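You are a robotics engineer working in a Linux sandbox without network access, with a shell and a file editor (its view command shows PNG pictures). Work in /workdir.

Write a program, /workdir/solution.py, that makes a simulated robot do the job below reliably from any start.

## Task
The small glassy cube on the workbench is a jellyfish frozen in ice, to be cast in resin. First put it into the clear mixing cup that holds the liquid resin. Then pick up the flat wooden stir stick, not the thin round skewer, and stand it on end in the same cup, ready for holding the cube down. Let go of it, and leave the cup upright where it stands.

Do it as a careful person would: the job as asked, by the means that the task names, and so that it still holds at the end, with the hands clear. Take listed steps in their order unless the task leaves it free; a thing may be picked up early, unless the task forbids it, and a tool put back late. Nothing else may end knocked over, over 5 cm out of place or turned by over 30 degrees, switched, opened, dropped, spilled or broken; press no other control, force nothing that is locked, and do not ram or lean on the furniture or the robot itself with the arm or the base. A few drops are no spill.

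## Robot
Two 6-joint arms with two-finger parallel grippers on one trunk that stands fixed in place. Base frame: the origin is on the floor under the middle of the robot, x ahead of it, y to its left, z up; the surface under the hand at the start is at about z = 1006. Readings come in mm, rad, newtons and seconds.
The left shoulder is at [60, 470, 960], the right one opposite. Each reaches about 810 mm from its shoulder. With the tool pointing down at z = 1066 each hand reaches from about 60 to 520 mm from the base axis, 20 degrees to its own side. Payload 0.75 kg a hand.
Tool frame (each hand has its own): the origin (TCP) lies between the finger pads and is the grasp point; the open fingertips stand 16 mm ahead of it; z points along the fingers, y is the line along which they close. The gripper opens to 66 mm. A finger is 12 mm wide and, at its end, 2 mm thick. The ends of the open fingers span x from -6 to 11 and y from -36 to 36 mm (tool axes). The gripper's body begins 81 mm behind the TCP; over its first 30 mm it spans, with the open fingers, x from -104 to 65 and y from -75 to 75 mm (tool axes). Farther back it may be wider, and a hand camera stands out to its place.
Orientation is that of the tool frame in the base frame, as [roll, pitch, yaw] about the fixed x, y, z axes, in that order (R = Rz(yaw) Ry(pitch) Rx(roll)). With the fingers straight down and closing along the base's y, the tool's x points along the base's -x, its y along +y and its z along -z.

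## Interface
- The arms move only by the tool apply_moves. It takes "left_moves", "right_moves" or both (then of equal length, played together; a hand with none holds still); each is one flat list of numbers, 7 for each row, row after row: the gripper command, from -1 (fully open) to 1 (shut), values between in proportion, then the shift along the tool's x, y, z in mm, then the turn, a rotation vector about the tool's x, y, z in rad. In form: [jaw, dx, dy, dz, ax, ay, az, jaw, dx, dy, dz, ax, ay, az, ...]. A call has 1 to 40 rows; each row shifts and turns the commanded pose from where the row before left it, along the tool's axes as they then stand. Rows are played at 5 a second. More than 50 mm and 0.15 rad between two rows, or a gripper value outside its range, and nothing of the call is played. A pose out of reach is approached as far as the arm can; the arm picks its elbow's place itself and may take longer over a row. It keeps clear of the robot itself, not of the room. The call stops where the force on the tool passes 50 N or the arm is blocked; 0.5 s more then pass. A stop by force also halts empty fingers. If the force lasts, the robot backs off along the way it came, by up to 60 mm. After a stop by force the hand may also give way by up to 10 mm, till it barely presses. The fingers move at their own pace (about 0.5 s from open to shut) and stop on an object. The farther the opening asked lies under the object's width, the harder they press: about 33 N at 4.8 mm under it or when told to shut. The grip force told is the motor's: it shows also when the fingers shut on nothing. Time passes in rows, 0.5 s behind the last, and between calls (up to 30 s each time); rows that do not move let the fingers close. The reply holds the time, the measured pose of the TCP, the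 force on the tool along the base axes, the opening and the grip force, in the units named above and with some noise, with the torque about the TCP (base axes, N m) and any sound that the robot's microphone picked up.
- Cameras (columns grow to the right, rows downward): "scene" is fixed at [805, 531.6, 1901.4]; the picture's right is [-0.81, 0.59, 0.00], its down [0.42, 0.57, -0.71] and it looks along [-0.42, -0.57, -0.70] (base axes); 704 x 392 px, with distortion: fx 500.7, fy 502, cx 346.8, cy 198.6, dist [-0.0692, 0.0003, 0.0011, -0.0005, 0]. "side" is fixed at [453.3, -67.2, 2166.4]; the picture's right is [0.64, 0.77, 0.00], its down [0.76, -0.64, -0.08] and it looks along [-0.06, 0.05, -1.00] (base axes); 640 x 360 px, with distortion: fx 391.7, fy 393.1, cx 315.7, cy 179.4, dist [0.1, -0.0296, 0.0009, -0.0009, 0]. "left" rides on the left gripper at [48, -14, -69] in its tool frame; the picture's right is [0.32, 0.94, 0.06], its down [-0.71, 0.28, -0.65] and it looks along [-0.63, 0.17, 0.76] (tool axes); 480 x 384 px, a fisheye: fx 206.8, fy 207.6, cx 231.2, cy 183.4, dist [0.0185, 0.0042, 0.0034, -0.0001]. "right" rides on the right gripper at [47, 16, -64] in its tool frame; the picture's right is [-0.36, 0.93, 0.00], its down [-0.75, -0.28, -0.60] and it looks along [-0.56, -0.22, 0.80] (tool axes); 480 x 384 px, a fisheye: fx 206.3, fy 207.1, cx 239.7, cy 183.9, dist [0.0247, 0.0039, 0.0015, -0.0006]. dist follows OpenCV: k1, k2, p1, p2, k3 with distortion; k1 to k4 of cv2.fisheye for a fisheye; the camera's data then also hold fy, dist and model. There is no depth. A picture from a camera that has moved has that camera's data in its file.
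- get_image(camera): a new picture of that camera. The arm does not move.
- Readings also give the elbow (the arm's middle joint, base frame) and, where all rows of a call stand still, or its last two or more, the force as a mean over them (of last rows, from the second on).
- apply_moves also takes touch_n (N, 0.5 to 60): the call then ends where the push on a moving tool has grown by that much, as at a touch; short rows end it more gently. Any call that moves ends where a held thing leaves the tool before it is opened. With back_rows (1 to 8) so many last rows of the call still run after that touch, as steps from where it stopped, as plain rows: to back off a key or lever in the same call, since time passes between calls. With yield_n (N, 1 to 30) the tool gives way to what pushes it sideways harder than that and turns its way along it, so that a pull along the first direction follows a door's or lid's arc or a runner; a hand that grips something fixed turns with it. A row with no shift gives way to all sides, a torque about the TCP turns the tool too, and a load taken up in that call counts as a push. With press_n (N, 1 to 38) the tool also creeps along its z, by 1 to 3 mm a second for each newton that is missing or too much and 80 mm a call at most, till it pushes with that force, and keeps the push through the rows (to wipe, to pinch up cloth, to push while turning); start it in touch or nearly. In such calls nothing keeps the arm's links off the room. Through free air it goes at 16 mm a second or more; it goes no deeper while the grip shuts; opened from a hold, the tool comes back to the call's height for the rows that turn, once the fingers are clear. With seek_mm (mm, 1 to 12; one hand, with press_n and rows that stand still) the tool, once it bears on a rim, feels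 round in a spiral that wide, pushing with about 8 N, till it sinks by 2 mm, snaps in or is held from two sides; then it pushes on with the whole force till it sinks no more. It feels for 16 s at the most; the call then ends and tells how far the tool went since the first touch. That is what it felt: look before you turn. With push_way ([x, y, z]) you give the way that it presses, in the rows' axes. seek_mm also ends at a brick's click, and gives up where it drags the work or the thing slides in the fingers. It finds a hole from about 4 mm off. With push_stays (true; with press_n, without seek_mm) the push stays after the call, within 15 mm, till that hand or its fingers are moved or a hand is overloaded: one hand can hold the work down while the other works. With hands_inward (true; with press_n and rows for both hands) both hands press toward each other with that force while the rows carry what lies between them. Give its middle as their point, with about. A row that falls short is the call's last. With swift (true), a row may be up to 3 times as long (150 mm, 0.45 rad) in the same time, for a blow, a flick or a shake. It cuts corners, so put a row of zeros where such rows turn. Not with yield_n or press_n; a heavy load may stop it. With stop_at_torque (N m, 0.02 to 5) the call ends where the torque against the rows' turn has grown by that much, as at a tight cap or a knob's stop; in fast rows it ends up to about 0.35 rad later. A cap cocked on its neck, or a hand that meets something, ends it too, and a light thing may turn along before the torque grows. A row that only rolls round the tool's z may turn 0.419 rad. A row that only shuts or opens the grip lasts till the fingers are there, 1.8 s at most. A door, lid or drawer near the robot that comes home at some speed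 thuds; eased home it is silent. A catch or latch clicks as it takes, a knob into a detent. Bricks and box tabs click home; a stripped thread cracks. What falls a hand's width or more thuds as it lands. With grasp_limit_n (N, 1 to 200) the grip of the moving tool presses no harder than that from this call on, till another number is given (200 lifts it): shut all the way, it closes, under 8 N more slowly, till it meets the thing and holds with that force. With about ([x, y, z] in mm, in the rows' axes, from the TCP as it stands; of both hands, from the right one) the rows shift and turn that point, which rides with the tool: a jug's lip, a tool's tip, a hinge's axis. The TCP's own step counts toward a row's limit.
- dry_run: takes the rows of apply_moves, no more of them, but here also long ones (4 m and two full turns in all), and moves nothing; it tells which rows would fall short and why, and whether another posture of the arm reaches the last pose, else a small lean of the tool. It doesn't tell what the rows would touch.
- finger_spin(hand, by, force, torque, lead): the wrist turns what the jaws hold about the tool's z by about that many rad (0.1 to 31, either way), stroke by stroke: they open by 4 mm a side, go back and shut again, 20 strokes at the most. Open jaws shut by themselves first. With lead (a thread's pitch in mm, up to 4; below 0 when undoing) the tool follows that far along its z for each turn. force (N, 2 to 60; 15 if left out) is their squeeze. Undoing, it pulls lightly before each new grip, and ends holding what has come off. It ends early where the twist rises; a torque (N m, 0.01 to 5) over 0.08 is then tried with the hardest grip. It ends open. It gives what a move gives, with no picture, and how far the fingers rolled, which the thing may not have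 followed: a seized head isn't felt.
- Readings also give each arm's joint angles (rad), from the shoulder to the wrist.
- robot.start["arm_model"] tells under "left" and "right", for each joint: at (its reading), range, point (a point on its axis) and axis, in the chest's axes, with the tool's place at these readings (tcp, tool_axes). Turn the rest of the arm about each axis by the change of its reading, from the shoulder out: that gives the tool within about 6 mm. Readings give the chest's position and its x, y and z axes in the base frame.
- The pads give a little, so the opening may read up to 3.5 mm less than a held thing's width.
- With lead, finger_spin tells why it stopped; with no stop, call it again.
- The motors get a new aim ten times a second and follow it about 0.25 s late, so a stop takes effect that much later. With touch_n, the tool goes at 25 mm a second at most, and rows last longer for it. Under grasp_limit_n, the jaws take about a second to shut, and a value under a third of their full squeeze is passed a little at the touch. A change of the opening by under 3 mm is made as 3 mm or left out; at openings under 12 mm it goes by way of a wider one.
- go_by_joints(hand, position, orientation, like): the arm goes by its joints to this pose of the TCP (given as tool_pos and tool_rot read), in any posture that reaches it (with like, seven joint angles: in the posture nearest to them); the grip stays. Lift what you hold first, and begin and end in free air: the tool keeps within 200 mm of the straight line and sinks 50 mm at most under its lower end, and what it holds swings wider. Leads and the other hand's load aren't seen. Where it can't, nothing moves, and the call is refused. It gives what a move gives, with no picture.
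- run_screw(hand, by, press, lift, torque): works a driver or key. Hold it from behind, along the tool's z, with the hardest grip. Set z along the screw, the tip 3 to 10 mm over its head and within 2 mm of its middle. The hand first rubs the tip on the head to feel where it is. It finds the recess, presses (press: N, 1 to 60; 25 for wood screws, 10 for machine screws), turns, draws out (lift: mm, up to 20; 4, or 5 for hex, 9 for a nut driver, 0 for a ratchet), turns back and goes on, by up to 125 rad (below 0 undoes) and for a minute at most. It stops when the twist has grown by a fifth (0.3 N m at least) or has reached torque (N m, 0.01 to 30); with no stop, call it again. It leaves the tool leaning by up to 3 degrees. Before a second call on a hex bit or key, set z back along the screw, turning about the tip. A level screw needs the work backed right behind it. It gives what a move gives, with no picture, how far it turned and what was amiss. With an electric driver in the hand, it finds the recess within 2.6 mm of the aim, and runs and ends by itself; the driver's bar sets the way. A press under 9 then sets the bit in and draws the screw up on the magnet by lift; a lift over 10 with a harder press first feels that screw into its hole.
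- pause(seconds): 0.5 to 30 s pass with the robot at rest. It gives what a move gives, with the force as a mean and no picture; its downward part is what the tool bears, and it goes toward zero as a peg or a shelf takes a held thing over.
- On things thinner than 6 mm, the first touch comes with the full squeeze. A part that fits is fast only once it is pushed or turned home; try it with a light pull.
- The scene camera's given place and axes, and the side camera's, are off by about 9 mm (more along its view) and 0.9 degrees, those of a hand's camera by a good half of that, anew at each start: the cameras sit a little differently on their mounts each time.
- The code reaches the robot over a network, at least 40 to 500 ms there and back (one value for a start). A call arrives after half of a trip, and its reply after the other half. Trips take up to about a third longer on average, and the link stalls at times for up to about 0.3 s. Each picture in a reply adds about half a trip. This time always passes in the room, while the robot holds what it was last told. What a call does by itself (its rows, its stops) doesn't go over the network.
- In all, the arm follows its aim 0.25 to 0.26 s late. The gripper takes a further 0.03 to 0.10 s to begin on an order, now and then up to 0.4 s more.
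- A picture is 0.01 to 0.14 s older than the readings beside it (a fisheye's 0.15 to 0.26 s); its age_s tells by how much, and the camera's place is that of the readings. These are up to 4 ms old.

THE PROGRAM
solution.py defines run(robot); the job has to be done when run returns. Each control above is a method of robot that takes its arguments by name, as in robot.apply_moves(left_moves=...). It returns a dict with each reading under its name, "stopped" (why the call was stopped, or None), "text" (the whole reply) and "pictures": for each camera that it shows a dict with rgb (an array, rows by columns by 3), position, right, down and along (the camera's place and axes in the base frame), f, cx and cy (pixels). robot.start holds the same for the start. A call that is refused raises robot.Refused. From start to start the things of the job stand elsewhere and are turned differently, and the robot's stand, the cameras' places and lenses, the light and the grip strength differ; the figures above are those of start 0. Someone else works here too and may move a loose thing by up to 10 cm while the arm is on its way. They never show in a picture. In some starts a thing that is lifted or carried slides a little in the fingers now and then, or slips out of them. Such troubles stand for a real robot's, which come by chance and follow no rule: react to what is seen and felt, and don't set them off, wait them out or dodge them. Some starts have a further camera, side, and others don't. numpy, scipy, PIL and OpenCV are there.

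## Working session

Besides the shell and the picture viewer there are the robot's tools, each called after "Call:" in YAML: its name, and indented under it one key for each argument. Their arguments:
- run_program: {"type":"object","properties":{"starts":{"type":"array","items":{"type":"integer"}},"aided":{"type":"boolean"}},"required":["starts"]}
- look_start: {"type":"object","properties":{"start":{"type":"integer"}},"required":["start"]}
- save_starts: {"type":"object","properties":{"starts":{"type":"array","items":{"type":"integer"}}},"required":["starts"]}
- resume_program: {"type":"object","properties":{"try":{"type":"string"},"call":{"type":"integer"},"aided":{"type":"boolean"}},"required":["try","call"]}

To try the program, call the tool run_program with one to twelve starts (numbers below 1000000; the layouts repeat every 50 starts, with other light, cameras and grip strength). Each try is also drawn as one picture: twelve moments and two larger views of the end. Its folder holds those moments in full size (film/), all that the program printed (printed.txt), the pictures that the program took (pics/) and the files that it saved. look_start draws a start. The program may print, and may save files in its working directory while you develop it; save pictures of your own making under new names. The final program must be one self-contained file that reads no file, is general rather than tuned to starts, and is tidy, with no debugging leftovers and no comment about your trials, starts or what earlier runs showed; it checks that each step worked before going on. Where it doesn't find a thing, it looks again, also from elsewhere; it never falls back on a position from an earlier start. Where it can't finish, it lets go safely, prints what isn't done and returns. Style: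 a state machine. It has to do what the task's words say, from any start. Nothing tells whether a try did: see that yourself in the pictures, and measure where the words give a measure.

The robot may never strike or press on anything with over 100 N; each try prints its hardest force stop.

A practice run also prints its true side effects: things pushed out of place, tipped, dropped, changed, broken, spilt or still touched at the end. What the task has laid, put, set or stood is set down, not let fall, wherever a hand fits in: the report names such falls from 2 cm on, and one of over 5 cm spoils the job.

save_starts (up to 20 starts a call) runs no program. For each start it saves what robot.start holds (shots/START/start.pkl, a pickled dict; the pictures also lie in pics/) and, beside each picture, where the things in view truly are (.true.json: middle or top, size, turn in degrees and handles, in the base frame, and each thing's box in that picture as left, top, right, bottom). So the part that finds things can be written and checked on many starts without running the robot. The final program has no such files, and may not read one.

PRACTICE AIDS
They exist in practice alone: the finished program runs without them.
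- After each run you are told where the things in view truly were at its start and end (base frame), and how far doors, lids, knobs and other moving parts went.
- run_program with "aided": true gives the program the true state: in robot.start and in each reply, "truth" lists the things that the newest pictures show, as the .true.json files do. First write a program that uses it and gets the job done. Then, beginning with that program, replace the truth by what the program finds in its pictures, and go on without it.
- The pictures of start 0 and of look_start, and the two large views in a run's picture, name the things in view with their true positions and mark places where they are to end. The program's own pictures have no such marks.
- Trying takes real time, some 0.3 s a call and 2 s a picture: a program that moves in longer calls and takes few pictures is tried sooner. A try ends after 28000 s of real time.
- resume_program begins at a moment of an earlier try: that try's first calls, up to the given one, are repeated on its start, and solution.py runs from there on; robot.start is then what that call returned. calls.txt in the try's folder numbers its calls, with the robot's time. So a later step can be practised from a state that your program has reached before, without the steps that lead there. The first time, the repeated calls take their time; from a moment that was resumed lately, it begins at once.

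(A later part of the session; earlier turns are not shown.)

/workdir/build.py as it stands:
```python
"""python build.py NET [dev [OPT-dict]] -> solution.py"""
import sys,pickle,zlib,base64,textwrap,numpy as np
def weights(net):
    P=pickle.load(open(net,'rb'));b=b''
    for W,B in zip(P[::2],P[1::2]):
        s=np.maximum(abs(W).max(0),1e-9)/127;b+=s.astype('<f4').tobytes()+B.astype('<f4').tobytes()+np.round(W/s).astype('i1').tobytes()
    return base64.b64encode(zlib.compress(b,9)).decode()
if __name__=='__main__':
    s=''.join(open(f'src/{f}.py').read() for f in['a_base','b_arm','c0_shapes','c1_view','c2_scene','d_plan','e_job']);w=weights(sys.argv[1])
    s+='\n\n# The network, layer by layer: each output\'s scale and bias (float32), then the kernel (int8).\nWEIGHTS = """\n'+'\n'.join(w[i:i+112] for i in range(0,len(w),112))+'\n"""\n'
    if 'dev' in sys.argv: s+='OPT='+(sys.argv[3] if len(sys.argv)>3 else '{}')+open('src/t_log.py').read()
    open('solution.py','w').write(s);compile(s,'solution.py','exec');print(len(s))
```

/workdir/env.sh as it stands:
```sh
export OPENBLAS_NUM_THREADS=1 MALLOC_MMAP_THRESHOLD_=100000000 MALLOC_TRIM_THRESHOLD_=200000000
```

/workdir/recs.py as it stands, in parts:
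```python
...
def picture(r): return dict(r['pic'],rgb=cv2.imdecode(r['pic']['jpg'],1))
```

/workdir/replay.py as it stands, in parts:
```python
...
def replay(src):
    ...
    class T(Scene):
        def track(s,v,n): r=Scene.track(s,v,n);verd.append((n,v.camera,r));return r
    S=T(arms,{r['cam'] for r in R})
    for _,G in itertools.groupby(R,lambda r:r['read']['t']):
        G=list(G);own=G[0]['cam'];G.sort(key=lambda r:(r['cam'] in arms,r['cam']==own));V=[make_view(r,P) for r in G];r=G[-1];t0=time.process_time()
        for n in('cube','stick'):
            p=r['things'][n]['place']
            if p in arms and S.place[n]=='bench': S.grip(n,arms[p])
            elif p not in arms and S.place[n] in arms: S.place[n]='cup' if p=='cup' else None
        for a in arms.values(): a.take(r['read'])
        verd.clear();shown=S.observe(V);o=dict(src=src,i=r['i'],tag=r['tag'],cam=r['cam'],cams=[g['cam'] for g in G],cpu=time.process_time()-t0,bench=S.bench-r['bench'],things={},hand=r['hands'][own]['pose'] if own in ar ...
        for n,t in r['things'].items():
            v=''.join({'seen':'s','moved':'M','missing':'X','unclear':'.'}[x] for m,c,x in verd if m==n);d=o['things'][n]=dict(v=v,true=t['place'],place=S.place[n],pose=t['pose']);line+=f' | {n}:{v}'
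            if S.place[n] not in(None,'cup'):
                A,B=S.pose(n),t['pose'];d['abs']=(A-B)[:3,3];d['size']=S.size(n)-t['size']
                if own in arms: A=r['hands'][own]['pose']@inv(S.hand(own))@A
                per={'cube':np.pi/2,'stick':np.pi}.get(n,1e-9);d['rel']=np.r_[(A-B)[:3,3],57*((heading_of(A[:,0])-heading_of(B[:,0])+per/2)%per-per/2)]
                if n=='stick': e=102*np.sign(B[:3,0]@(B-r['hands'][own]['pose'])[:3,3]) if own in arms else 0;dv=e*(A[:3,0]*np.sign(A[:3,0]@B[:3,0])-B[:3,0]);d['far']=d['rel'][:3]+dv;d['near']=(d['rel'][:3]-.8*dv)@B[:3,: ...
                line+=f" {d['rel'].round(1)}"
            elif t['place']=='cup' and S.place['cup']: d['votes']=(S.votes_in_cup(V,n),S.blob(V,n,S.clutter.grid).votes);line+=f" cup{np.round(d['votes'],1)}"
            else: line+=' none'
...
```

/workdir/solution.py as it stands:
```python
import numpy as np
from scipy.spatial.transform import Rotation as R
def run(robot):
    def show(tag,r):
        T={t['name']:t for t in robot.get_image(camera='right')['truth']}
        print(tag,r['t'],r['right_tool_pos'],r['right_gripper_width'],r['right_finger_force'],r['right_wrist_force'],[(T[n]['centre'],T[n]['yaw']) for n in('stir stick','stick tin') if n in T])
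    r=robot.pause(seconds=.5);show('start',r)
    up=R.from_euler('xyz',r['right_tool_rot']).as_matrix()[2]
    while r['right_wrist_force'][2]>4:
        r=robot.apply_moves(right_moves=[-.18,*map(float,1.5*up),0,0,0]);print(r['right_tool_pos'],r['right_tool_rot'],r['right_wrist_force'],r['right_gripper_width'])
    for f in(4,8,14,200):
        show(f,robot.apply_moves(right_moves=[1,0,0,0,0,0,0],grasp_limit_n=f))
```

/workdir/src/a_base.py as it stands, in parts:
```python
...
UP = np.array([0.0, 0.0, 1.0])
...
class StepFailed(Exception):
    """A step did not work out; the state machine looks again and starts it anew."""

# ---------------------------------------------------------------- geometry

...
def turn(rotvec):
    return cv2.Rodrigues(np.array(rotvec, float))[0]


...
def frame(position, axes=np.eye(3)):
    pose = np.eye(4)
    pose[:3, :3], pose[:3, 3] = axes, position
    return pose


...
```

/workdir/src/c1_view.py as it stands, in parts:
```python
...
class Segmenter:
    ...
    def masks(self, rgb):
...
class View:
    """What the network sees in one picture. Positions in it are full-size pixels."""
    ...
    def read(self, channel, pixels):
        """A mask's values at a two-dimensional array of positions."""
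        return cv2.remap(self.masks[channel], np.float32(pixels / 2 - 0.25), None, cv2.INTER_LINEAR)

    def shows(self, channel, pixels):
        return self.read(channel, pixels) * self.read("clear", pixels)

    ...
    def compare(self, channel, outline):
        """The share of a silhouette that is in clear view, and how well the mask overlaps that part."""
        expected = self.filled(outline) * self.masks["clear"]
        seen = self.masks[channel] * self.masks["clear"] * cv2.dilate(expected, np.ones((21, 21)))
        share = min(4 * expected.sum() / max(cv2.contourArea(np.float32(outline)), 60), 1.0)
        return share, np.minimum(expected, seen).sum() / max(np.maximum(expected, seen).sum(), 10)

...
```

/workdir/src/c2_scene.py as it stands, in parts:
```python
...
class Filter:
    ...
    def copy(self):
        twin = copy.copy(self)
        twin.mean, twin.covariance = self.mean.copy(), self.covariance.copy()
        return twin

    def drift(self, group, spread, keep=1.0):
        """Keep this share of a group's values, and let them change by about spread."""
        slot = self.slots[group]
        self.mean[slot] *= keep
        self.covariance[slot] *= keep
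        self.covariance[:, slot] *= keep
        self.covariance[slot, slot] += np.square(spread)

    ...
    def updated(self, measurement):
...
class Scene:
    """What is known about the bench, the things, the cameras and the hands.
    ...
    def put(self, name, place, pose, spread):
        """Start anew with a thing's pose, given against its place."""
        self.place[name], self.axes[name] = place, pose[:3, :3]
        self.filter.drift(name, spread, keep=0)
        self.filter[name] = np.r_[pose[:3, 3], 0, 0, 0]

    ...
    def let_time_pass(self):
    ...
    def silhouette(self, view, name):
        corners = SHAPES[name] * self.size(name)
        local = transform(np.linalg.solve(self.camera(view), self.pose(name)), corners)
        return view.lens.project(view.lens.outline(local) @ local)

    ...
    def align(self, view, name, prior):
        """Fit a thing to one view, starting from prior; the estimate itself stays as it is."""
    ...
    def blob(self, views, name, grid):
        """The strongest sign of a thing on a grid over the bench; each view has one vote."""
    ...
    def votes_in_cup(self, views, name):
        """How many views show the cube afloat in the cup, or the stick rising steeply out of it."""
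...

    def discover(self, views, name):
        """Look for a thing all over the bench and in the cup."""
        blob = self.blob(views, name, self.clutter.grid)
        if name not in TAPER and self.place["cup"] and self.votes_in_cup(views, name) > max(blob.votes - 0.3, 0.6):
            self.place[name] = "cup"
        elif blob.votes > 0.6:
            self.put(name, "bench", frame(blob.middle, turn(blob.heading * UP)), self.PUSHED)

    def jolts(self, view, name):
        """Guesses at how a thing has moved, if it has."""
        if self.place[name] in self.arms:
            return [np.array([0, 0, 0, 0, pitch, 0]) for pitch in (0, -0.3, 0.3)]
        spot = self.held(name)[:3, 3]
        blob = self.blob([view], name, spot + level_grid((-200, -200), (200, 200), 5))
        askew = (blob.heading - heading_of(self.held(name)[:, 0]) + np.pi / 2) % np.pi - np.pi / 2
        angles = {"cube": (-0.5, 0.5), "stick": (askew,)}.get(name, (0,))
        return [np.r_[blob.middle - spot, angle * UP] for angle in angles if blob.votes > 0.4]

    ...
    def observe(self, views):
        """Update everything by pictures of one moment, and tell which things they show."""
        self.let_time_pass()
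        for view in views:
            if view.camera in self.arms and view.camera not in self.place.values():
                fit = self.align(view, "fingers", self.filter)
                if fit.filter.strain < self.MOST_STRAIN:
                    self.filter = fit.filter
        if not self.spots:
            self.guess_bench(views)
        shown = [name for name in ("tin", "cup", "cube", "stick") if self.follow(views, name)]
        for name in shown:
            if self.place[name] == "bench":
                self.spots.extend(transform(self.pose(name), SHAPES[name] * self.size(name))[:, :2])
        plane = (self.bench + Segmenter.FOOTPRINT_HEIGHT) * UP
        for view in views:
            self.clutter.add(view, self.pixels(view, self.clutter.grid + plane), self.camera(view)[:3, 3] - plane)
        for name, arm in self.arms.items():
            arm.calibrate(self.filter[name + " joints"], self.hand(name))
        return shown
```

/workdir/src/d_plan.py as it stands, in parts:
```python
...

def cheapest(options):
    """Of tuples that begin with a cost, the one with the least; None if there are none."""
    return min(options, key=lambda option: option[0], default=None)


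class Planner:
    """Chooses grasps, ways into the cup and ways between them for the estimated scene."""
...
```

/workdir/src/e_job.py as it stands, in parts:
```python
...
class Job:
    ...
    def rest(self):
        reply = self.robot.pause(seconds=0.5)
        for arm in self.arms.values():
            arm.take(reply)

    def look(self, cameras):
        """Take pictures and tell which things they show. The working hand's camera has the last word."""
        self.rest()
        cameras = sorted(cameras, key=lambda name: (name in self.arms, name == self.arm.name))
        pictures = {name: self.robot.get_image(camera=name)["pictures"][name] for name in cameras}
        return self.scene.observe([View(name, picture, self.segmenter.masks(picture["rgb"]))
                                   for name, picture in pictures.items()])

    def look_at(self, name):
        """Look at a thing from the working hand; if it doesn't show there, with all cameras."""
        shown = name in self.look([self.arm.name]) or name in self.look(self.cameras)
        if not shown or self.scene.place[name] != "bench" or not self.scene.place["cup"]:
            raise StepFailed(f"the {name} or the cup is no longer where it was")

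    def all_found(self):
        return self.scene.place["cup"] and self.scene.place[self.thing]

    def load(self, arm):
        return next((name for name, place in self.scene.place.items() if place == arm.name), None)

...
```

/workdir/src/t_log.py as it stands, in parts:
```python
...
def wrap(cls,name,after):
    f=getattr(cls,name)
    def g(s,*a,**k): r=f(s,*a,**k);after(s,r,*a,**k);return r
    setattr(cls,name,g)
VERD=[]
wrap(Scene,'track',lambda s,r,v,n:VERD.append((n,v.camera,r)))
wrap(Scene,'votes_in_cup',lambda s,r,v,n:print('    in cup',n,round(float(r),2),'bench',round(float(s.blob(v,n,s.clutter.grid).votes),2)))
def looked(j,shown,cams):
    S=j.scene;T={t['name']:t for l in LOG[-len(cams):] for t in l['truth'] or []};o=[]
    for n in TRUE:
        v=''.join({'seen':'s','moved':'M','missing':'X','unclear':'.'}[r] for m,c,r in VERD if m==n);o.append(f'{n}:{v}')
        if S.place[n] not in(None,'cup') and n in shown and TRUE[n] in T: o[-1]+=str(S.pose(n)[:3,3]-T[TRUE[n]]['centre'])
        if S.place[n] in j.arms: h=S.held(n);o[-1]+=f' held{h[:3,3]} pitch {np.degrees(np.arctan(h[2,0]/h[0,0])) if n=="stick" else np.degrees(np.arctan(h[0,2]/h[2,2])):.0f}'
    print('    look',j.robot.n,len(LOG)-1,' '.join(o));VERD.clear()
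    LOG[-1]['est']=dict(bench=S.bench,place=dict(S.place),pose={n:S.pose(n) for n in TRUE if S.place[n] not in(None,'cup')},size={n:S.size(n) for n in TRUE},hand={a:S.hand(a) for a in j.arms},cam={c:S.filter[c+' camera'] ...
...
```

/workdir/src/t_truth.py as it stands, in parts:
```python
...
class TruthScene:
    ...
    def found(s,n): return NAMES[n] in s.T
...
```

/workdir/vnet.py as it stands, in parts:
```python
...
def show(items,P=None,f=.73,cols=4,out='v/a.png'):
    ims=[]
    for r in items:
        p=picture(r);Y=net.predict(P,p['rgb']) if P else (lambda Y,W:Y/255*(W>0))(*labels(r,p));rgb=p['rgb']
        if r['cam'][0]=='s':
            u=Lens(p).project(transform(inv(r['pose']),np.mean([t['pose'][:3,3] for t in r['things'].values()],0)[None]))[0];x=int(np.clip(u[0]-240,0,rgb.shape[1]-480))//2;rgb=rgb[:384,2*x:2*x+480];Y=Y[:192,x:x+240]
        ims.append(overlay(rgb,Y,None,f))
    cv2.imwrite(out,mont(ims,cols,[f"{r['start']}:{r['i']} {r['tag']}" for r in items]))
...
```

```bash
cd /workdir && . ./env.sh; sed -i "s/print(src,\*text,sep='\\\\n')/print(src,*text,sep='\\\\n',flush=True)/" replay.py; grep -n "flush" replay.py | cut -c1-100; time python replay.py nets/tmp.pkl v runs/011_start0 | sed 's/  */ /g'
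```

```text
32:    if 'v' in sys.argv: print(src,*text,sep='\n',flush=True)
runs/011_start0
4 survey scsirile b-5.0 | cube:ssss [ 1.8 -1.5 -2.6 0.7] | cup:ssss [ 4.4 -1.3 -4.4 0. ] | stick:sss. [ 4.1 -3. -0.2 0.2] | tin:ssss [ 3.7 -2.3 0.1 0. ]
8 view le b1.5 | cube:s [1.3 1.4 2.6 0.5] | cup:s [ 1.8 -1.4 2.7 -0. ] | stick:. [-0.9 -0.1 0.6 -0.4] | tin:s [-1.5 -0.4 -0.4 -0. ]
9 view le b0.7 | cube:s [0.2 0.8 2.2 1.6] | cup:s [ 0.7 0.5 2.5 -0. ] | stick:s [1.7 0.6 5. 0.1] | tin:s [ 1.1 1.2 3.8 -0. ]
10 view le b-0.7 | cube:s [-2.3 2. 2.5 0.8] | cup:s [-0.3 1.4 2.4 -0. ] | stick:. [-0.4 2. 0.6 -0. ] | tin:s [-1. 2.6 -0.4 -0. ]
11 high scle b-0.8 | cube:ss [0.3 0.4 0.5 0.7] | cup:ss [ 1.3 0.6 0.9 -0. ] | stick:ss [ 1.2 1. -0.8 -0. ] | tin:ss [ 0.5 1.2 -1.7 -0. ]
13 mid le b-1.5 | cube:s [ 0.5 -0. -0.4 1. ] | cup:s [ 1. 0.9 -0.2 0. ] | stick:. [ 0.4 0.3 -1.5 -0.1] | tin:s [-0.5 0.6 -2.3 0. ]
14 low le b-1.0 | cube:s [-0.4 -0.4 0.3 0.8] | cup:s [-1. 0.4 0.6 -0. ] | stick:. [-1.5 -0.1 -0.4 -0.3] | tin:. [-2.2 0.5 -1.1 -0. ]
15 at le b-0.7 | cube:s [-1. -0.5 0.4 0.3] | cup:s [-1.6 -0.4 0.3 -0. ] | stick:. [-3.1 -0.6 -0.7 -0.4] | tin:. [-3.6 0.2 -1.4 -0. ]
16 held le b-0.6 | cube:s [ 0.4 0. -1.2 0.9] | cup:M [53.7 7. 0.9 -0. ] | stick:. [-2.3 0.4 -1.4 -0.4] | tin:s [-2.7 1.4 -2.1 -0. ]
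17 held scle b-0.6 | cube:ss [ 0.6 0.1 -0.6 1.6] | cup:M. [0.7 1.5 1.4 0. ] | stick:ss [-0.4 1.4 0.2 0.1] | tin:ss [-0.1 2.3 -0.3 0. ]
19 way le b-0.8 | cube:s [ 0.3 -0.1 -1. -1.6] | cup:s [ 0.2 0.2 -1.2 -0. ] | stick:s [ 1.1 0.3 -0.2 0.3] | tin:s [ 0.8 1.2 -0.3 -0. ]
20 cupview scrile b-1.4 | cube:sXs [-0. -0. -0.4 0.3] | cup:sss [ 1.4 -0.3 -1.1 -0. ] | stick:sss [ 2.3 0.3 -1.8 0.2] | tin:sss [ 1.8 0.4 -2.1 -0. ]
23 entry scrile b-1.7 | cube:sXs [-0.2 0. -0.5 0.3] | cup:sss [ 0.9 -0.1 -1.4 -0. ] | stick:sss [ 3.5 0.4 -3.5 0.5] | tin:sss [ 3.1 0.2 -3.7 -0. ]
26 in le b-1.7 | cube:s [ 1.2 -0.9 0. 0.4] | cup:s [ 1.2 -0.8 -0.7 0. ] | stick:s [ 2.2 -0.9 -1.8 0.3] | tin:s [ 1.7 -0.7 -1.9 0. ]
27 out le b-1.6 | cube: cup[1. 1.] | cup:s [ 0.7 -0.2 -0.5 -0. ] | stick:s [ 2. -0.1 -1.1 0.4] | tin:s [ 1.5 -0.1 -1.4 -0. ]
28 view le b-1.0 | cube: cup[1. 1.] | cup:s [ 0.9 0.1 -0.6 -0. ] | stick:s [-1.7 0.5 -2.9 -0.4] | tin:. [-2.2 1. -3.5 -0. ]
29 view le b-1.2 | cube: cup[1. 0.9] | cup:s [ 0.6 0.7 -0.2 0. ] | stick:s [ 0.7 0.9 -0.8 -0.1] | tin:s [ 0.3 1.3 -1.1 0. ]
30 survey scsirile b-1.7 | cube: cup[3.8 1.1] | cup:ssss [ 2. 1.1 -2.2 0. ] | stick:ssss [ 1.4 1.8 -0.4 0.1] | tin:ssss [ 1.5 1.9 -0.5 0. ]
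34 view ri b-1.1 | cube: cup[0. 0.] | cup:s [ 0.1 -0.3 3.2 0. ] | stick:s [-2.3 1.1 2.2 0.2] | tin:s [-2.5 0.3 1.8 0. ]
35 view ri b-0.9 | cube: cup[0. 0.] | cup:. [ 0.3 -0.6 1. 0. ] | stick:s [-2.2 0.5 2.4 0.1] | tin:s [-2.6 -0.1 1.9 0. ]
36 high scri b-1.1 | cube: cup[1. 0.9] | cup:s. [ 3.3 -0.9 -3.5 -0. ] | stick:ss [-0.2 -0.8 1.2 -0.4] | tin:ss [ 0.2 -0.3 0.7 -0. ]
38 mid ri b-1.5 | cube: cup[0. 0.1] | cup:. [ 2.1 -0.6 -1.5 -0. ] | stick:s [-0. -0.5 0.5 -0.1] | tin:s [ 0.3 -0.5 0.1 -0. ]
39 low ri b-1.6 | cube: none | cup:X none | stick:s [-0.3 -0.7 0.3 0.1] | tin:s [ 0.5 -1.8 -0.5 -0. ]
40 at ri b-1.7 | cube: none | cup: none | stick:s [-0.8 -1.1 0.4 0.3] | tin:s [ 0.3 -1.5 -0.6 -0. ]
41 held ri b-1.7 | cube: none | cup:. none | stick:s [-0.4 -1.5 0.4 -0.2] | tin:s [-0.1 -0.6 -0.5 0. ]
42 held siri b-1.6 | cube: cup[0.9 0.8] | cup:s. [ 0.6 -1.2 2.1 0. ] | stick:MM [ 0. -0.2 -0.4 -0.2] | tin:ss [ 0.6 -0.8 1.1 0. ]
44 way scleri b-1.9 | cube: cup[1.9 0.9] | cup:ss. [ 2.4 -0.7 0.8 -0. ] | stick:s.s [-0.2 -1.4 0.3 -0.2] | tin:sss [ 0.5 0.4 1.3 -0. ]
47 cupview sileri b-2.5 | cube: cup[2.8 0.9] | cup:sss [ 0.1 -0.4 0.5 -0. ] | stick:sss [-0.6 -0.8 1.7 -0.6] | tin:sss [-0.8 -0.2 0.5 -0. ]
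50 entry scleri b-2.4 | cube: cup[2.8 0.9] | cup:sss [-1.3 -1.5 2.1 0. ] | stick:s.s [-1.4 -1.4 0.2 0.2] | tin:ss. [-3.4 -0.5 2. 0. ]
53 in ri b-2.3 | cube: cup[0. 0.] | cup:s [-0.2 -0.6 2. 0. ] | stick:s [-1.2 -1.1 0.3 0.4] | tin:. [-1.4 0.4 1.1 0. ]
55 in sile b-2.4 | cube: cup[1.8 0.9] | cup:ss [-0.4 -2.3 -2.4 0. ] | stick:s. [-2.1 -3.9 -4.8 -0.7] | tin:ss [-1.8 -1.2 -2.3 0. ]
56 in siri b-2.6 | cube: cup[1.4 0.9] | cup:ss [-0.9 -0.1 2. -0. ] | stick:.s [-2.5 -2.4 0.9 5. ] | tin:s. [-4.6 0.8 0.9 -0. ]
58 open ri b-2.6 | cube: cup[0.8 0.8] | cup:s [-0.4 -0.5 1.5 0. ] | stick: cup[1. 1.] | tin:. [-4.4 0.6 1. 0. ]
59 out ri b-2.8 | cube: cup[0.8 0.7] | cup:s [-0.8 -0.6 0.9 0. ] | stick: cup[1. 1.] | tin:. [-4.1 0.6 0.3 0. ]
60 out ri b-2.9 | cube: cup[0.5 0.5] | cup:s [-1.3 0. 0.1 0. ] | stick: cup[1. 1.] | tin:. [-2.9 1.1 0.3 0. ]
61 view ri b-3.1 | cube: cup[0.5 0.5] | cup:s [ 0.9 -0.5 -1.3 -0. ] | stick: cup[0.9 0.8] | tin:s [ 0.6 0.5 -0. -0. ]
62 survey scsirile b-3.3 | cube: cup[3.3 1.2] | cup:ssss [ 4.5 -0.2 -3.2 0. ] | stick: cup[2.6 1. ] | tin:ssss [ 3.7 0.3 -0.2 0. ]
real	0m10.674s
user	0m8.586s
sys	0m0.111s
```

```bash
cd /workdir && . ./env.sh; cat > ed.py <<'E'
class Ed:
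    def __init__(s,p): s.p=p;s.s=open(p).read()
    def __enter__(s): return s
    def __exit__(s,t,*a):
        if t is None: open(s.p,'w').write(s.s)
    def rep(s,a,b): assert s.s.count(a)==1,(a,s.s.count(a));s.s=s.s.replace(a,b)
    def between(s,a,b,new): i=s.s.index(a);j=s.s.index(b,i) if b else len(s.s);s.s=s.s[:i]+new+s.s[j:]
E
python - <<'E'
from ed import Ed
with Ed('src/c2_scene.py') as e:
    e.between('    def discover(','    def jolts','')
    e.between('    def track(','        self.let_time_pass()','''    def agreement(self, views, name):
        """Each view that shows the thing where it is thought to be adds to this; each that should, but doesn't, takes away."""
        matches = [view.compare(name, self.silhouette(view, name)) for view in views]
        return sum(share * (overlap - 0.3) for share, overlap in matches)

    def refine(self, views, name):
        """Update the estimate by each view that shows the thing about where it was. Tells whether any does."""
        before = self.filter
        for view in views:
            fit = self.align(view, name, self.filter)
            if fit.overlap > 0.45 and fit.filter.strain < self.MOST_STRAIN:
                self.filter = fit.filter
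        return self.filter is not before

    def jump(self, view, name, evidence):
        """Let the thing move all at once, if the view gives this much evidence for it. Tells whether it does."""
        steady, fits = self.filter, []
        for jolt in self.jolts(view, name):
            loose = steady.copy()
            loose.drift(name, self.SLID if self.place[name] in self.arms else self.PUSHED)
            loose[name] += jolt
            fits.append(self.align(view, name, loose))
        fit = max(fits, key=lambda fit: fit.overlap, default=None)
        if (fit and fit.share > 0.35 and fit.overlap > 0.6
                and steady.updated(fit.measurement).surprise > fit.filter.surprise + evidence):
            self.filter = fit.filter
        return self.filter is not steady

    def track(self, views, name, evidence):
        """Take the thing as having stayed or moved, whichever suits the views better. Tells whether it shows."""
        before, options = self.filter, []
        showing = [view for view in views if view.has(name)]
        if self.refine(showing, name):
            options.append((0.02 - self.agreement(views, name), self.filter))
        for view in showing:
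            self.filter = before
            if self.jump(view, name, evidence):
                self.refine([other for other in showing if other is not view], name)
                options.append((-self.agreement(views, name), self.filter))
        self.filter = cheapest(options)[1] if options else before
        return bool(options)

    def discover(self, views, name):
        """Look for a thing all over the bench and in the cup. Tells whether it is found."""
        blob, self.place[name] = self.blob(views, name, self.clutter.grid), None
        if name not in TAPER and self.place["cup"] and self.votes_in_cup(views, name) > max(blob.votes, 1.25):
            self.place[name] = "cup"
        elif blob.votes > 0.6:
            before = self.filter.copy()
            self.put(name, "bench", frame(blob.middle, turn(blob.heading * UP)), self.PUSHED)
            if not self.track(views, name, -np.inf) or self.agreement(views, name) < 0.3:
                self.filter, self.place[name] = before, None
        return bool(self.place[name])

    def follow(self, views, name):
        """Track a thing, and look for it anew if it is gone. Tells whether it shows."""
        if self.place[name]:
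            shows = self.track(views, name, evidence=12)
            if self.place[name] in self.arms or self.agreement(views, name) > -0.2:
                return shows
        return self.discover(views, name)

    def observe(self, views, watched):
        """Update everything by pictures of one moment, and tell which of the watched things they show.

        Things that are not watched only serve as landmarks.
        """
''')
    e.between('        shown = [name for name in','            if self.place[name] == "bench":\n                self.spots','''        shown = []
        for name in ("tin", "cup", "cube", "stick"):
            if name in watched and self.place[name] != "cup":
                shown += [name] * self.follow(views, name)
            elif self.place[name] == "bench":
                self.refine([view for view in views if view.has(name)], name)
        for name in shown:
''')
with Ed('src/c1_view.py') as e:
    e.rep('    def shows(','''    def has(self, channel):
        return (self.masks[channel] * self.masks["clear"]).max() > 0.5

    def shows(''')
ch='''def cheapest(options):
    """Of tuples that begin with a cost, the one with the least; None if there are none."""
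    return min(options, key=lambda option: option[0], default=None)


'''
with Ed('src/d_plan.py') as e: e.rep(ch,'')
with Ed('src/a_base.py') as e: e.rep('# ---------------------------------------------------------------- geometry',ch+'# ---------------------------------------------------------------- geometry')
with Ed('src/e_job.py') as e:
    e.between('    def look(self','    def all_found','''    def look(self, cameras, watched):
        """Take pictures and tell which things they show. The working hand's camera has the last word."""
        self.rest()
        cameras = sorted(cameras, key=lambda name: (name in self.arms, name == self.arm.name))
        pictures = {name: self.robot.get_image(camera=name)["pictures"][name] for name in cameras}
        views = [View(name, picture, self.segmenter.masks(picture["rgb"])) for name, picture in pictures.items()]
        return self.scene.observe(views, watched)

    def look_around(self):
        return self.look(self.cameras, USUAL_SIZE)

    def look_at(self, name):
        """Look at a thing on the bench from the working hand; if it doesn't show there, with all cameras."""
        shown = name in self.look([self.arm.name], [name]) or name in self.look_around()
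        if not shown or self.scene.place[name] != "bench" or not self.scene.place["cup"]:
            raise StepFailed(f"the {name} or the cup is no longer where it was")

''')
    e.s=e.s.replace('self.look(self.cameras)','self.look_around()')
with Ed('src/t_log.py') as e:
    e.rep("wrap(Scene,'track',lambda s,r,v,n:VERD.append((n,v.camera,r)))","wrap(Scene,'jump',lambda s,r,v,n,e:r and e>0 and VERD.append((n,'M')));wrap(Scene,'discover',lambda s,r,v,n:VERD.append((n,'D')))\nwrap(Scene,'follow',lambda s,r,V,n:VERD.append((n,'+-'[not r]+(''.join(str(int(9.99*b)) if a>.2 else '.' for a,b in(v.compare(n,s.silhouette(v,n)) for v in V)) if s.place[n] not in(None,'cup') else ''))))")
    e.rep("def looked(j,shown,cams):","def looked(j,shown,cams,watched):")
    e.rep("v=''.join({'seen':'s','moved':'M','missing':'X','unclear':'.'}[r] for m,c,r in VERD if m==n);o.append(f'{n}:{v}')","v=''.join(r for m,r in VERD if m==n)\n        if not v: continue\n        o.append(f'{n}:{v}')")
with Ed('replay.py') as e:
    e.rep("def track(s,v,n): r=Scene.track(s,v,n);verd.append((n,v.camera,r));return r","def jump(s,v,n,e): r=Scene.jump(s,v,n,e);verd.extend([(n,'M')]*(r and e>0));return r\n        def discover(s,v,n): verd.append((n,'D'));return Scene.discover(s,v,n)\n        def follow(s,V,n): r=Scene.follow(s,V,n);verd.append((n,'+-'[not r]+(''.join(str(int(9.99*b)) if a>.2 else '.' for a,b in(v.compare(n,s.silhouette(v,n)) for v in V)) if s.place[n] not in(None,'cup') else '')));return r")
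    e.rep("shown=S.observe(V);o=dict(","target='stick' if r['things']['cube']['place']=='cup' else 'cube';shown=S.observe(V,USUAL_SIZE if len(V)>2 else [target]);o=dict(target=target,")
    e.rep("''.join({'seen':'s','moved':'M','missing':'X','unclear':'.'}[x] for m,c,x in verd if m==n)","''.join(x for m,x in verd if m==n)")
E
cat > repsum.py <<'E'
from lib import *
O=[o for r in pickle.load(open('replay.pkl','rb')) for o in r];np.set_printoptions(precision=1)
def st(l,A):
    A=np.array(A)
    if len(A): print(f'{l:22s}',len(A),'mean',A.mean(0),'sd',A.std(0),'max',abs(A).max(0))
F=[r[0] for r in pickle.load(open('replay.pkl','rb'))];st('first bench',[[o['bench']] for o in F])
for n in USUAL_SIZE: st('first '+n,[np.r_[o['things'][n]['abs'],o['things'][n]['rel'][3]] for o in F if 'abs' in o['things'].get(n,{})])
for n in('cube','stick'):
    for tag in('high','mid','low','at','held','cupview','entry'):
        L=[o for o in O if o['tag']==tag and o['target']==n];T=[o['things'][n] for o in L]
        st(f'{n} {tag}',[np.r_[t.get('near' if tag in('high','mid','low','at') else 'far',t['rel'][:3]),t['rel'][3]] for t in T if 'rel' in t and '+' in t['v']])
        bad=[(o['src'][5:],o['i'],o['things'][n]['v']) for o in L if '+' not in o['things'][n]['v']]
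        if bad: print('    unseen',len(bad),bad[:6])
    st(n+' entry cup',[o['things']['cup']['rel'][:3] for o in L if 'rel' in o['things']['cup']])
    st(n+' entry rel',[o['things'][n].get('far',o['things'][n]['rel'][:3])-o['things']['cup']['rel'][:3] for o in L if 'rel' in o['things']['cup'] and 'rel' in o['things'][n]])
    V=np.array([o['things'][n]['votes'] for o in O if o['tag']=='survey' and 'votes' in o['things'][n] and len(o['cams'])>2]);print('  votes',np.sort(V[:,0])[:8],np.sort(V[:,0]-V[:,1])[:8])
bad=[(o['src'][5:],o['i'],o['tag'],n,t['v'],t['true'],t['place'],t['abs'].round().tolist() if 'abs' in t else None) for o in O for n,t in o['things'].items() if t['v'] and t['true']!='odd' and(t['place']!=t['true'] or 'rel' in t and '+' in t['v'] and np.linalg.norm(t['rel'][:3])>15)]
print(len(bad),*bad[:25],sep='\n');print('cpu',np.mean([o['cpu'] for o in O]),max(o['cpu'] for o in O))
E
while pgrep -f train.py >/dev/null; do sleep 5; done; tail -1 train2.log
```

```text
12000 1330 IoU [86.5 80.5 85.2 81.8 85.  81.8 72.3 41.5] sq [11.4 11.9 40.6 29.3 13.4 41.2 26.6 29.1]
```

```bash
cd /workdir && . ./env.sh; python build.py nets/r2.pkl dev; (python relabel.py nets/r2.pkl pack && python replay.py nets/r2.pkl && python repsum.py) > relabel2.log 2>&1 &
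sleep 45; cat relabel2.log
```

```text
333910
```

Call:
run_program:
  starts: [200,235,236]

```text
start 200: the program ran to its end; ended at 189 s after 139 calls; force stops 0; side effects: none; picture: runs/019_start200/film.png
truly, at the start (base frame, mm): jellyfish ice cube middle [408.0, 140.0, 1026.0], turned -10.0 degrees; mixing cup middle [580.0, 105.0, 1072.0], turned 33.0 degrees; stir stick middle [590.0, -217.0, 1008.0], turned -98.0 degrees; kitchen scale tare button middle [597.0, 448.0, 1026.0], slid to -0.0 (shut 0.0, open 2.0); sanding block middle [622.0, -528.0, 1021.0], turned -129.0 degrees; stick tin middle [536.0, -208.0, 1063.0], turned -116.0 degrees; measuring beaker middle [566.0, 717.0, 1043.0], turned -79.0 degrees; sanding block middle [649.0, -367.0, 1021.0], turned -60.0 degrees; ice cube mould middle [630.0, 642.0, 1033.0], turned -59.0 degrees; kitchen scale middle [703.0, 452.0, 1015.0], turned -120.0 degrees
truly, at the end (base frame, mm): mixing cup middle [580.0, 105.0, 1072.0], turned 33.0 degrees; stir stick middle [556.0, 84.0, 1109.0], turned -137.0 degrees; stick tin middle [536.0, -208.0, 1063.0], turned -116.0 degrees; kitchen scale tare button middle [597.0, 448.0, 1026.0], slid to -0.0 (shut 0.0, open 2.0)
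truly, parts that move: kitchen scale tare button slides from 0 (shut) to 2 (open) mm: -0 at the start, -0 to -0 on the way, -0 at the end
Done: put the cube into the cup
Done: stand the stir stick in the cup

start 235: the program ran to its end; ended at 156 s after 133 calls; force stops 0; side effects: none; picture: runs/019_start235/film.png
truly, at the start (base frame, mm): jellyfish ice cube middle [422.0, 196.0, 834.0], turned -111.0 degrees; mixing cup middle [551.0, -83.0, 875.0], turned -151.0 degrees; stir stick middle [430.0, -229.0, 818.0], turned -108.0 degrees; stick tin middle [377.0, -223.0, 868.0], turned -118.0 degrees; bamboo skewer middle [548.0, -176.0, 817.0], turned -29.0 degrees; sanding block middle [501.0, -376.0, 828.0], turned -134.0 degrees; blue dye bottle cap middle [649.0, 104.0, 900.0], turned -107.0 degrees; tongs middle [601.0, -357.0, 831.0], turned -46.0 degrees
truly, at the end (base frame, mm): jellyfish ice cube middle [565.0, -82.0, 893.0], turned -177.0 degrees; mixing cup middle [551.0, -83.0, 875.0], turned -151.0 degrees; stir stick middle [525.0, -83.0, 907.0], turned -142.0 degrees; stick tin middle [367.0, -219.0, 868.0], turned -121.0 degrees; sanding block middle [501.0, -376.0, 828.0], turned -134.0 degrees; sanding block middle [443.0, -565.0, 828.0], turned -50.0 degrees; tongs middle [601.0, -357.0, 831.0], turned -46.0 degrees
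truly, parts that move: kitchen scale tare button slides from 0 (shut) to 2 (open) mm: -0 at the start, -0 to -0 on the way, -0 at the end
Done: put the cube into the cup
Done: stand the stir stick in the cup

start 236: the program ran to its end; ended at 171 s after 126 calls; force stops 0; side effects: none; picture: runs/019_start236/film.png
truly, at the start (base frame, mm): jellyfish ice cube middle [425.0, 127.0, 916.0], turned 79.0 degrees; mixing cup middle [631.0, 48.0, 961.0], turned 179.0 degrees; stir stick middle [502.0, -166.0, 898.0], turned -98.0 degrees; sanding block middle [509.0, -477.0, 910.0], turned -148.0 degrees; kitchen scale tare button middle [548.0, 370.0, 916.0], slid to -0.0 (shut 0.0, open 2.0); kitchen scale middle [589.0, 466.0, 906.0], turned -56.0 degrees; sanding block middle [552.0, -315.0, 910.0], turned -129.0 degrees; stick tin middle [434.0, -166.0, 953.0], turned -136.0 degrees; hard felt polishing block middle [600.0, -377.0, 912.0], turned -135.0 degrees; blue dye bottle cap middle [568.0, 179.0, 997.0], turned -74.0 degrees; ice cube mould middle [583.0, 681.0, 920.0], turned -120.0 degrees; measuring beaker middle [526.0, 768.0, 929.0], turned -32.0 degrees; vacuum chamber lid middle [650.0, -725.0, 1060.0], turned to -0.0 degrees (shut 0.0, open 105.0); vent valve middle [537.0, -833.0, 1050.0], turned to 0.0 degrees (shut 0.0, open 90.0)
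truly, at the end (base frame, mm): mixing cup middle [631.0, 48.0, 961.0], turned 179.0 degrees; stir stick middle [607.0, 30.0, 997.0], turned -147.0 degrees; stick tin middle [434.0, -166.0, 953.0], turned -136.0 degrees; blue dye bottle cap middle [568.0, 179.0, 997.0], turned -74.0 degrees; sanding block middle [509.0, -477.0, 910.0], turned -148.0 degrees; kitchen scale tare button middle [548.0, 370.0, 916.0], slid to -0.0 (shut 0.0, open 2.0); sanding block middle [552.0, -315.0, 910.0], turned -129.0 degrees; blue dye bottle middle [568.0, 179.0, 949.0], turned -74.0 degrees; hard felt polishing block middle [600.0, -377.0, 912.0], turned -135.0 degrees
truly, parts that move: kitchen scale tare button slides from 0 (shut) to 2 (open) mm: -0 at the start, -0 to -0 on the way, -0 at the end; vacuum chamber lid turns from 0 (shut) to 105 (open) degrees: -0 at the start, -0 to -0 on the way, -0 at the end; vent valve turns from 0 (shut) to 90 (open) degrees: 0 at the start, 0 to 0 on the way, 0 at the end; dial turns from 0 (shut) to 355 (open) degrees: 0 at the start, 0 to 0 on the way, 0 at the end; curing box drawer slides from 0 (shut) to 128 (open) mm: 0 at the start, 0 to 0 on the way, 0 at the end
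Done: put the cube into the cup
Done: stand the stir stick in the cup
```

View /workdir/runs/019_start200/film.png

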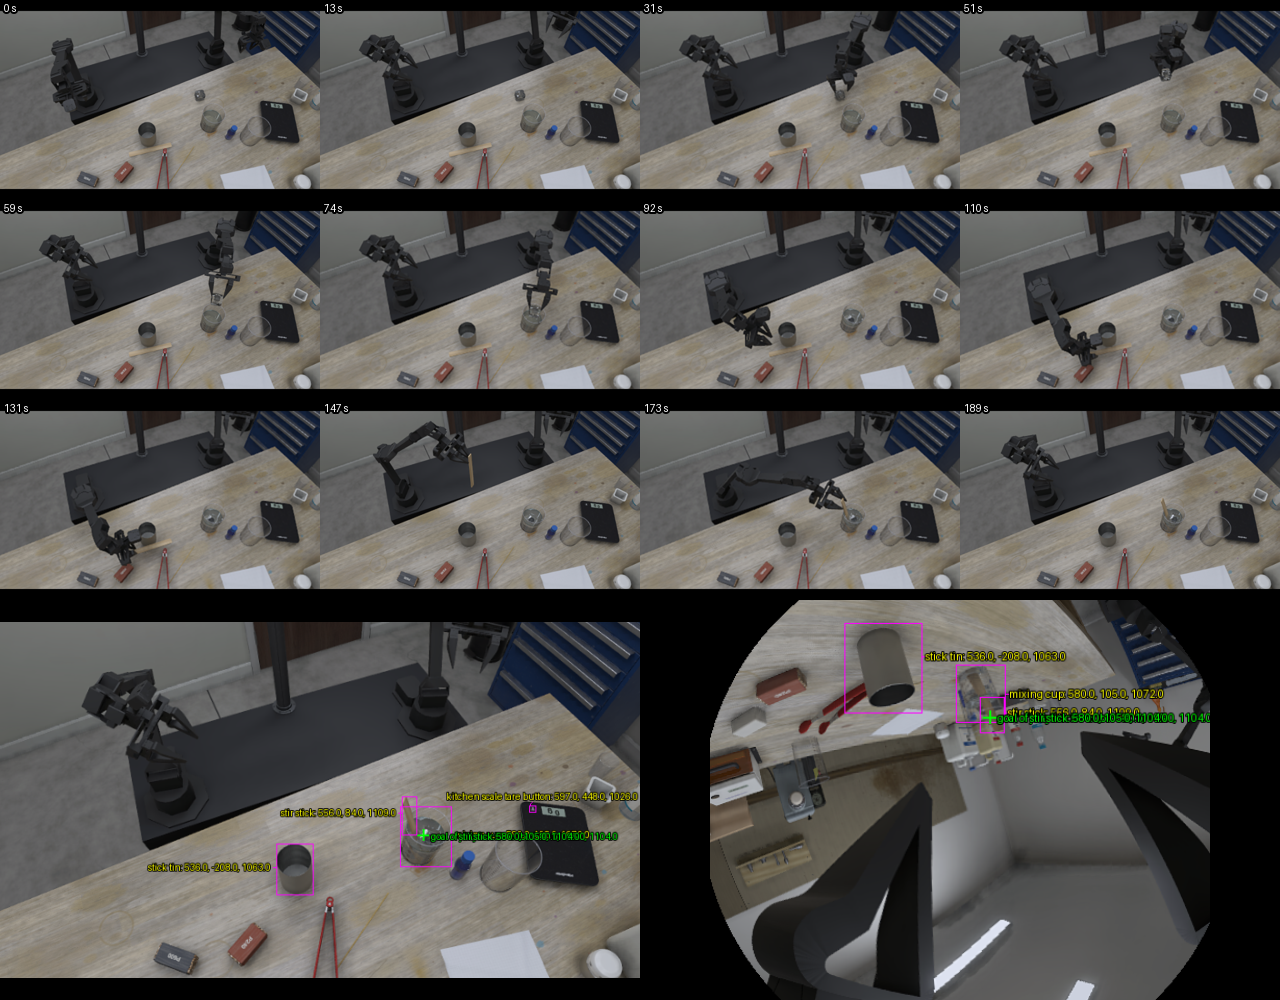

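```bash
cd /workdir; cat relabel2.log; sed 's/  */ /g' runs/019_start235/out.txt
```

```text
SURVEY 0 t 0.0 cpu 0.3
WITHDRAW 0 t 0.0 cpu 0.3
 in cup cube 0.87 bench 2.98
 in cup stick 0.04 bench 3.83
 look 9 7 cube:D+88.7 cup:D+9988 stick:D+8853 tin:D+9989
CHOOSE 9 t 12.4 cpu 1.8
 grasp ('left', 46, 'tilt', 25, array([420.6, 198.1, 849.6]), 'changed', None, 'tip', array([ -31.6, 93.9, -492.9]), 'skew', -31.5)
APPROACH 9 t 12.4 cpu 2.6
 look 14 8 cube:+9
 grasp ('left', 47, 'tilt', 25, array([425.9, 200.2, 851.2]), 'changed', 7.0, 'tip', array([ -53. , -7.3, -129.4]), 'skew', 0.4)
 look 17 9 cube:+9
 grasp ('left', 46, 'tilt', 25, array([425.7, 199.8, 852.3]), 'changed', 1.8, 'tip', array([-38.7, -1.3, -80.7]), 'skew', -0.6)
 look 20 10 cube:+9
 grasp ('left', 46, 'tilt', 25, array([425. , 200. , 852.4]), 'changed', 0.7, 'tip', array([-22.9, -1. , -43.8]), 'skew', -0.2)
GRIP 20 t 29.2 cpu 5.2
 look 24 11 cube:+9
 grasp ('left', 46, 'tilt', 25, array([424.6, 199.9, 853. ]), 'changed', 1.0, 'tip', array([-0.5, 0.2, 2.1]), 'skew', -0.3)
 shut 42.3 4.0
LIFT 29 t 41.4 cpu 6.0
 look 35 15 cube:+8809 held[ 8.4 -0.1 14.9] pitch 25 cup:+9989 stick:+8857 tin:+999.
 delivery (44, [54, 51], 'off', 373)
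CARRY 35 t 45.5 cpu 6.9
 look 41 19 cube:M+.619 held[ 9.3 -0.3 14.5] pitch 23 cup:+9989 stick:+.85. tin:+.99.
 delivery (43, [54, 51], 'off', 41)
 look 47 23 cube:+3759 held[ 9.3 -0.1 14.7] pitch 21 cup:M+9989 stick:+.85. tin:+.99.
 delivery (44, [54, 51], 'off', 4)
INSERT 47 t 54.7 cpu 8.8
VERIFY 51 t 62.5 cpu 8.8
 in cup cube 3.11 bench 0.99
 look 57 27 cube:D+ cup:+8989 stick:+.85. tin:+799.
CHOOSE 57 t 64.5 cpu 9.4
 grasp ('right', 23, 'tilt', 30, array([ 407. , -293.9, 834.8]), 'changed', None, 'tip', array([ -76.2, 97.3, -313.5]), 'skew', -27.8)
APPROACH 57 t 64.5 cpu 9.5
 look 62 28 stick:+8
 grasp ('right', 21, 'tilt', 30, array([ 406.3, -294.1, 834.8]), 'changed', 1.4, 'tip', array([ -74.1, 3.2, -131.5]), 'skew', 0.4)
 look 65 29 stick:+9
 grasp ('right', 20, 'tilt', 30, array([ 406.1, -294. , 834.7]), 'changed', 0.7, 'tip', array([-42.9, -0.1, -70. ]), 'skew', 0.7)
 look 70 30 stick:+9
 grasp ('right', 22, 'tilt', 30, array([ 404.6, -298.4, 834.6]), 'changed', 4.8, 'tip', array([-17.5, -0.1, -20.3]), 'skew', 0.2)
GRIP 70 t 82.7 cpu 10.5
 touched [ 0.5 0.3 -0.6] 5.4
 look 85 31 stick:+9
 grasp ('right', 20, 'tilt', 30, array([ 404.6, -298.6, 834.4]), 'changed', 0.3, 'tip', array([-1.1, -0.6, 0.8]), 'skew', -0.2)
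 shut 19.4 7.0
LIFT 90 t 105.0 cpu 10.9
 sidestep [0. 0. 0.] [-0. -0. -4.6] gap -58.9 6.6
 sidestep [13.9 -5.6 0. ] [ 0. -0. -6.8] gap -87.3 11.6
 look 103 35 cup:+9981 stick:+7729 held[-54.9 0.1 51.7] pitch -30 tin:MMM+9889
 delivery (14, [66, 66, 66, 66, 66, 66], 'off', 536)
CARRY 103 t 116.8 cpu 11.7
 look 109 39 cup:+9989 stick:+4419 held[-52. 0.1 55. ] pitch -34 tin:+997.
 delivery (9, [62, 62, 62, 62, 62, 62], 'off', 181)
 look 116 43 cup:+9989 stick:+5519 held[-51.6 -0.1 56.1] pitch -35 tin:+998.
 delivery (7, [61, 61, 61, 61, 61, 61], 'off', 1)
INSERT 116 t 129.6 cpu 13.1
VERIFY 123 t 144.2 cpu 13.2
 sidestep [14.5 4. 0. ] [ 0. -0. 2.3] gap -152.0 67.1
 in cup stick 3.4 bench 0.98
 look 133 47 cup:+9988 stick:D+ tin:+9989
CHOOSE 133 t 156.0 cpu 13.7
WITHDRAW 133 t 156.0 cpu 13.7
Done: put the cube into the cup
Done: stand the stir stick in the cup
```

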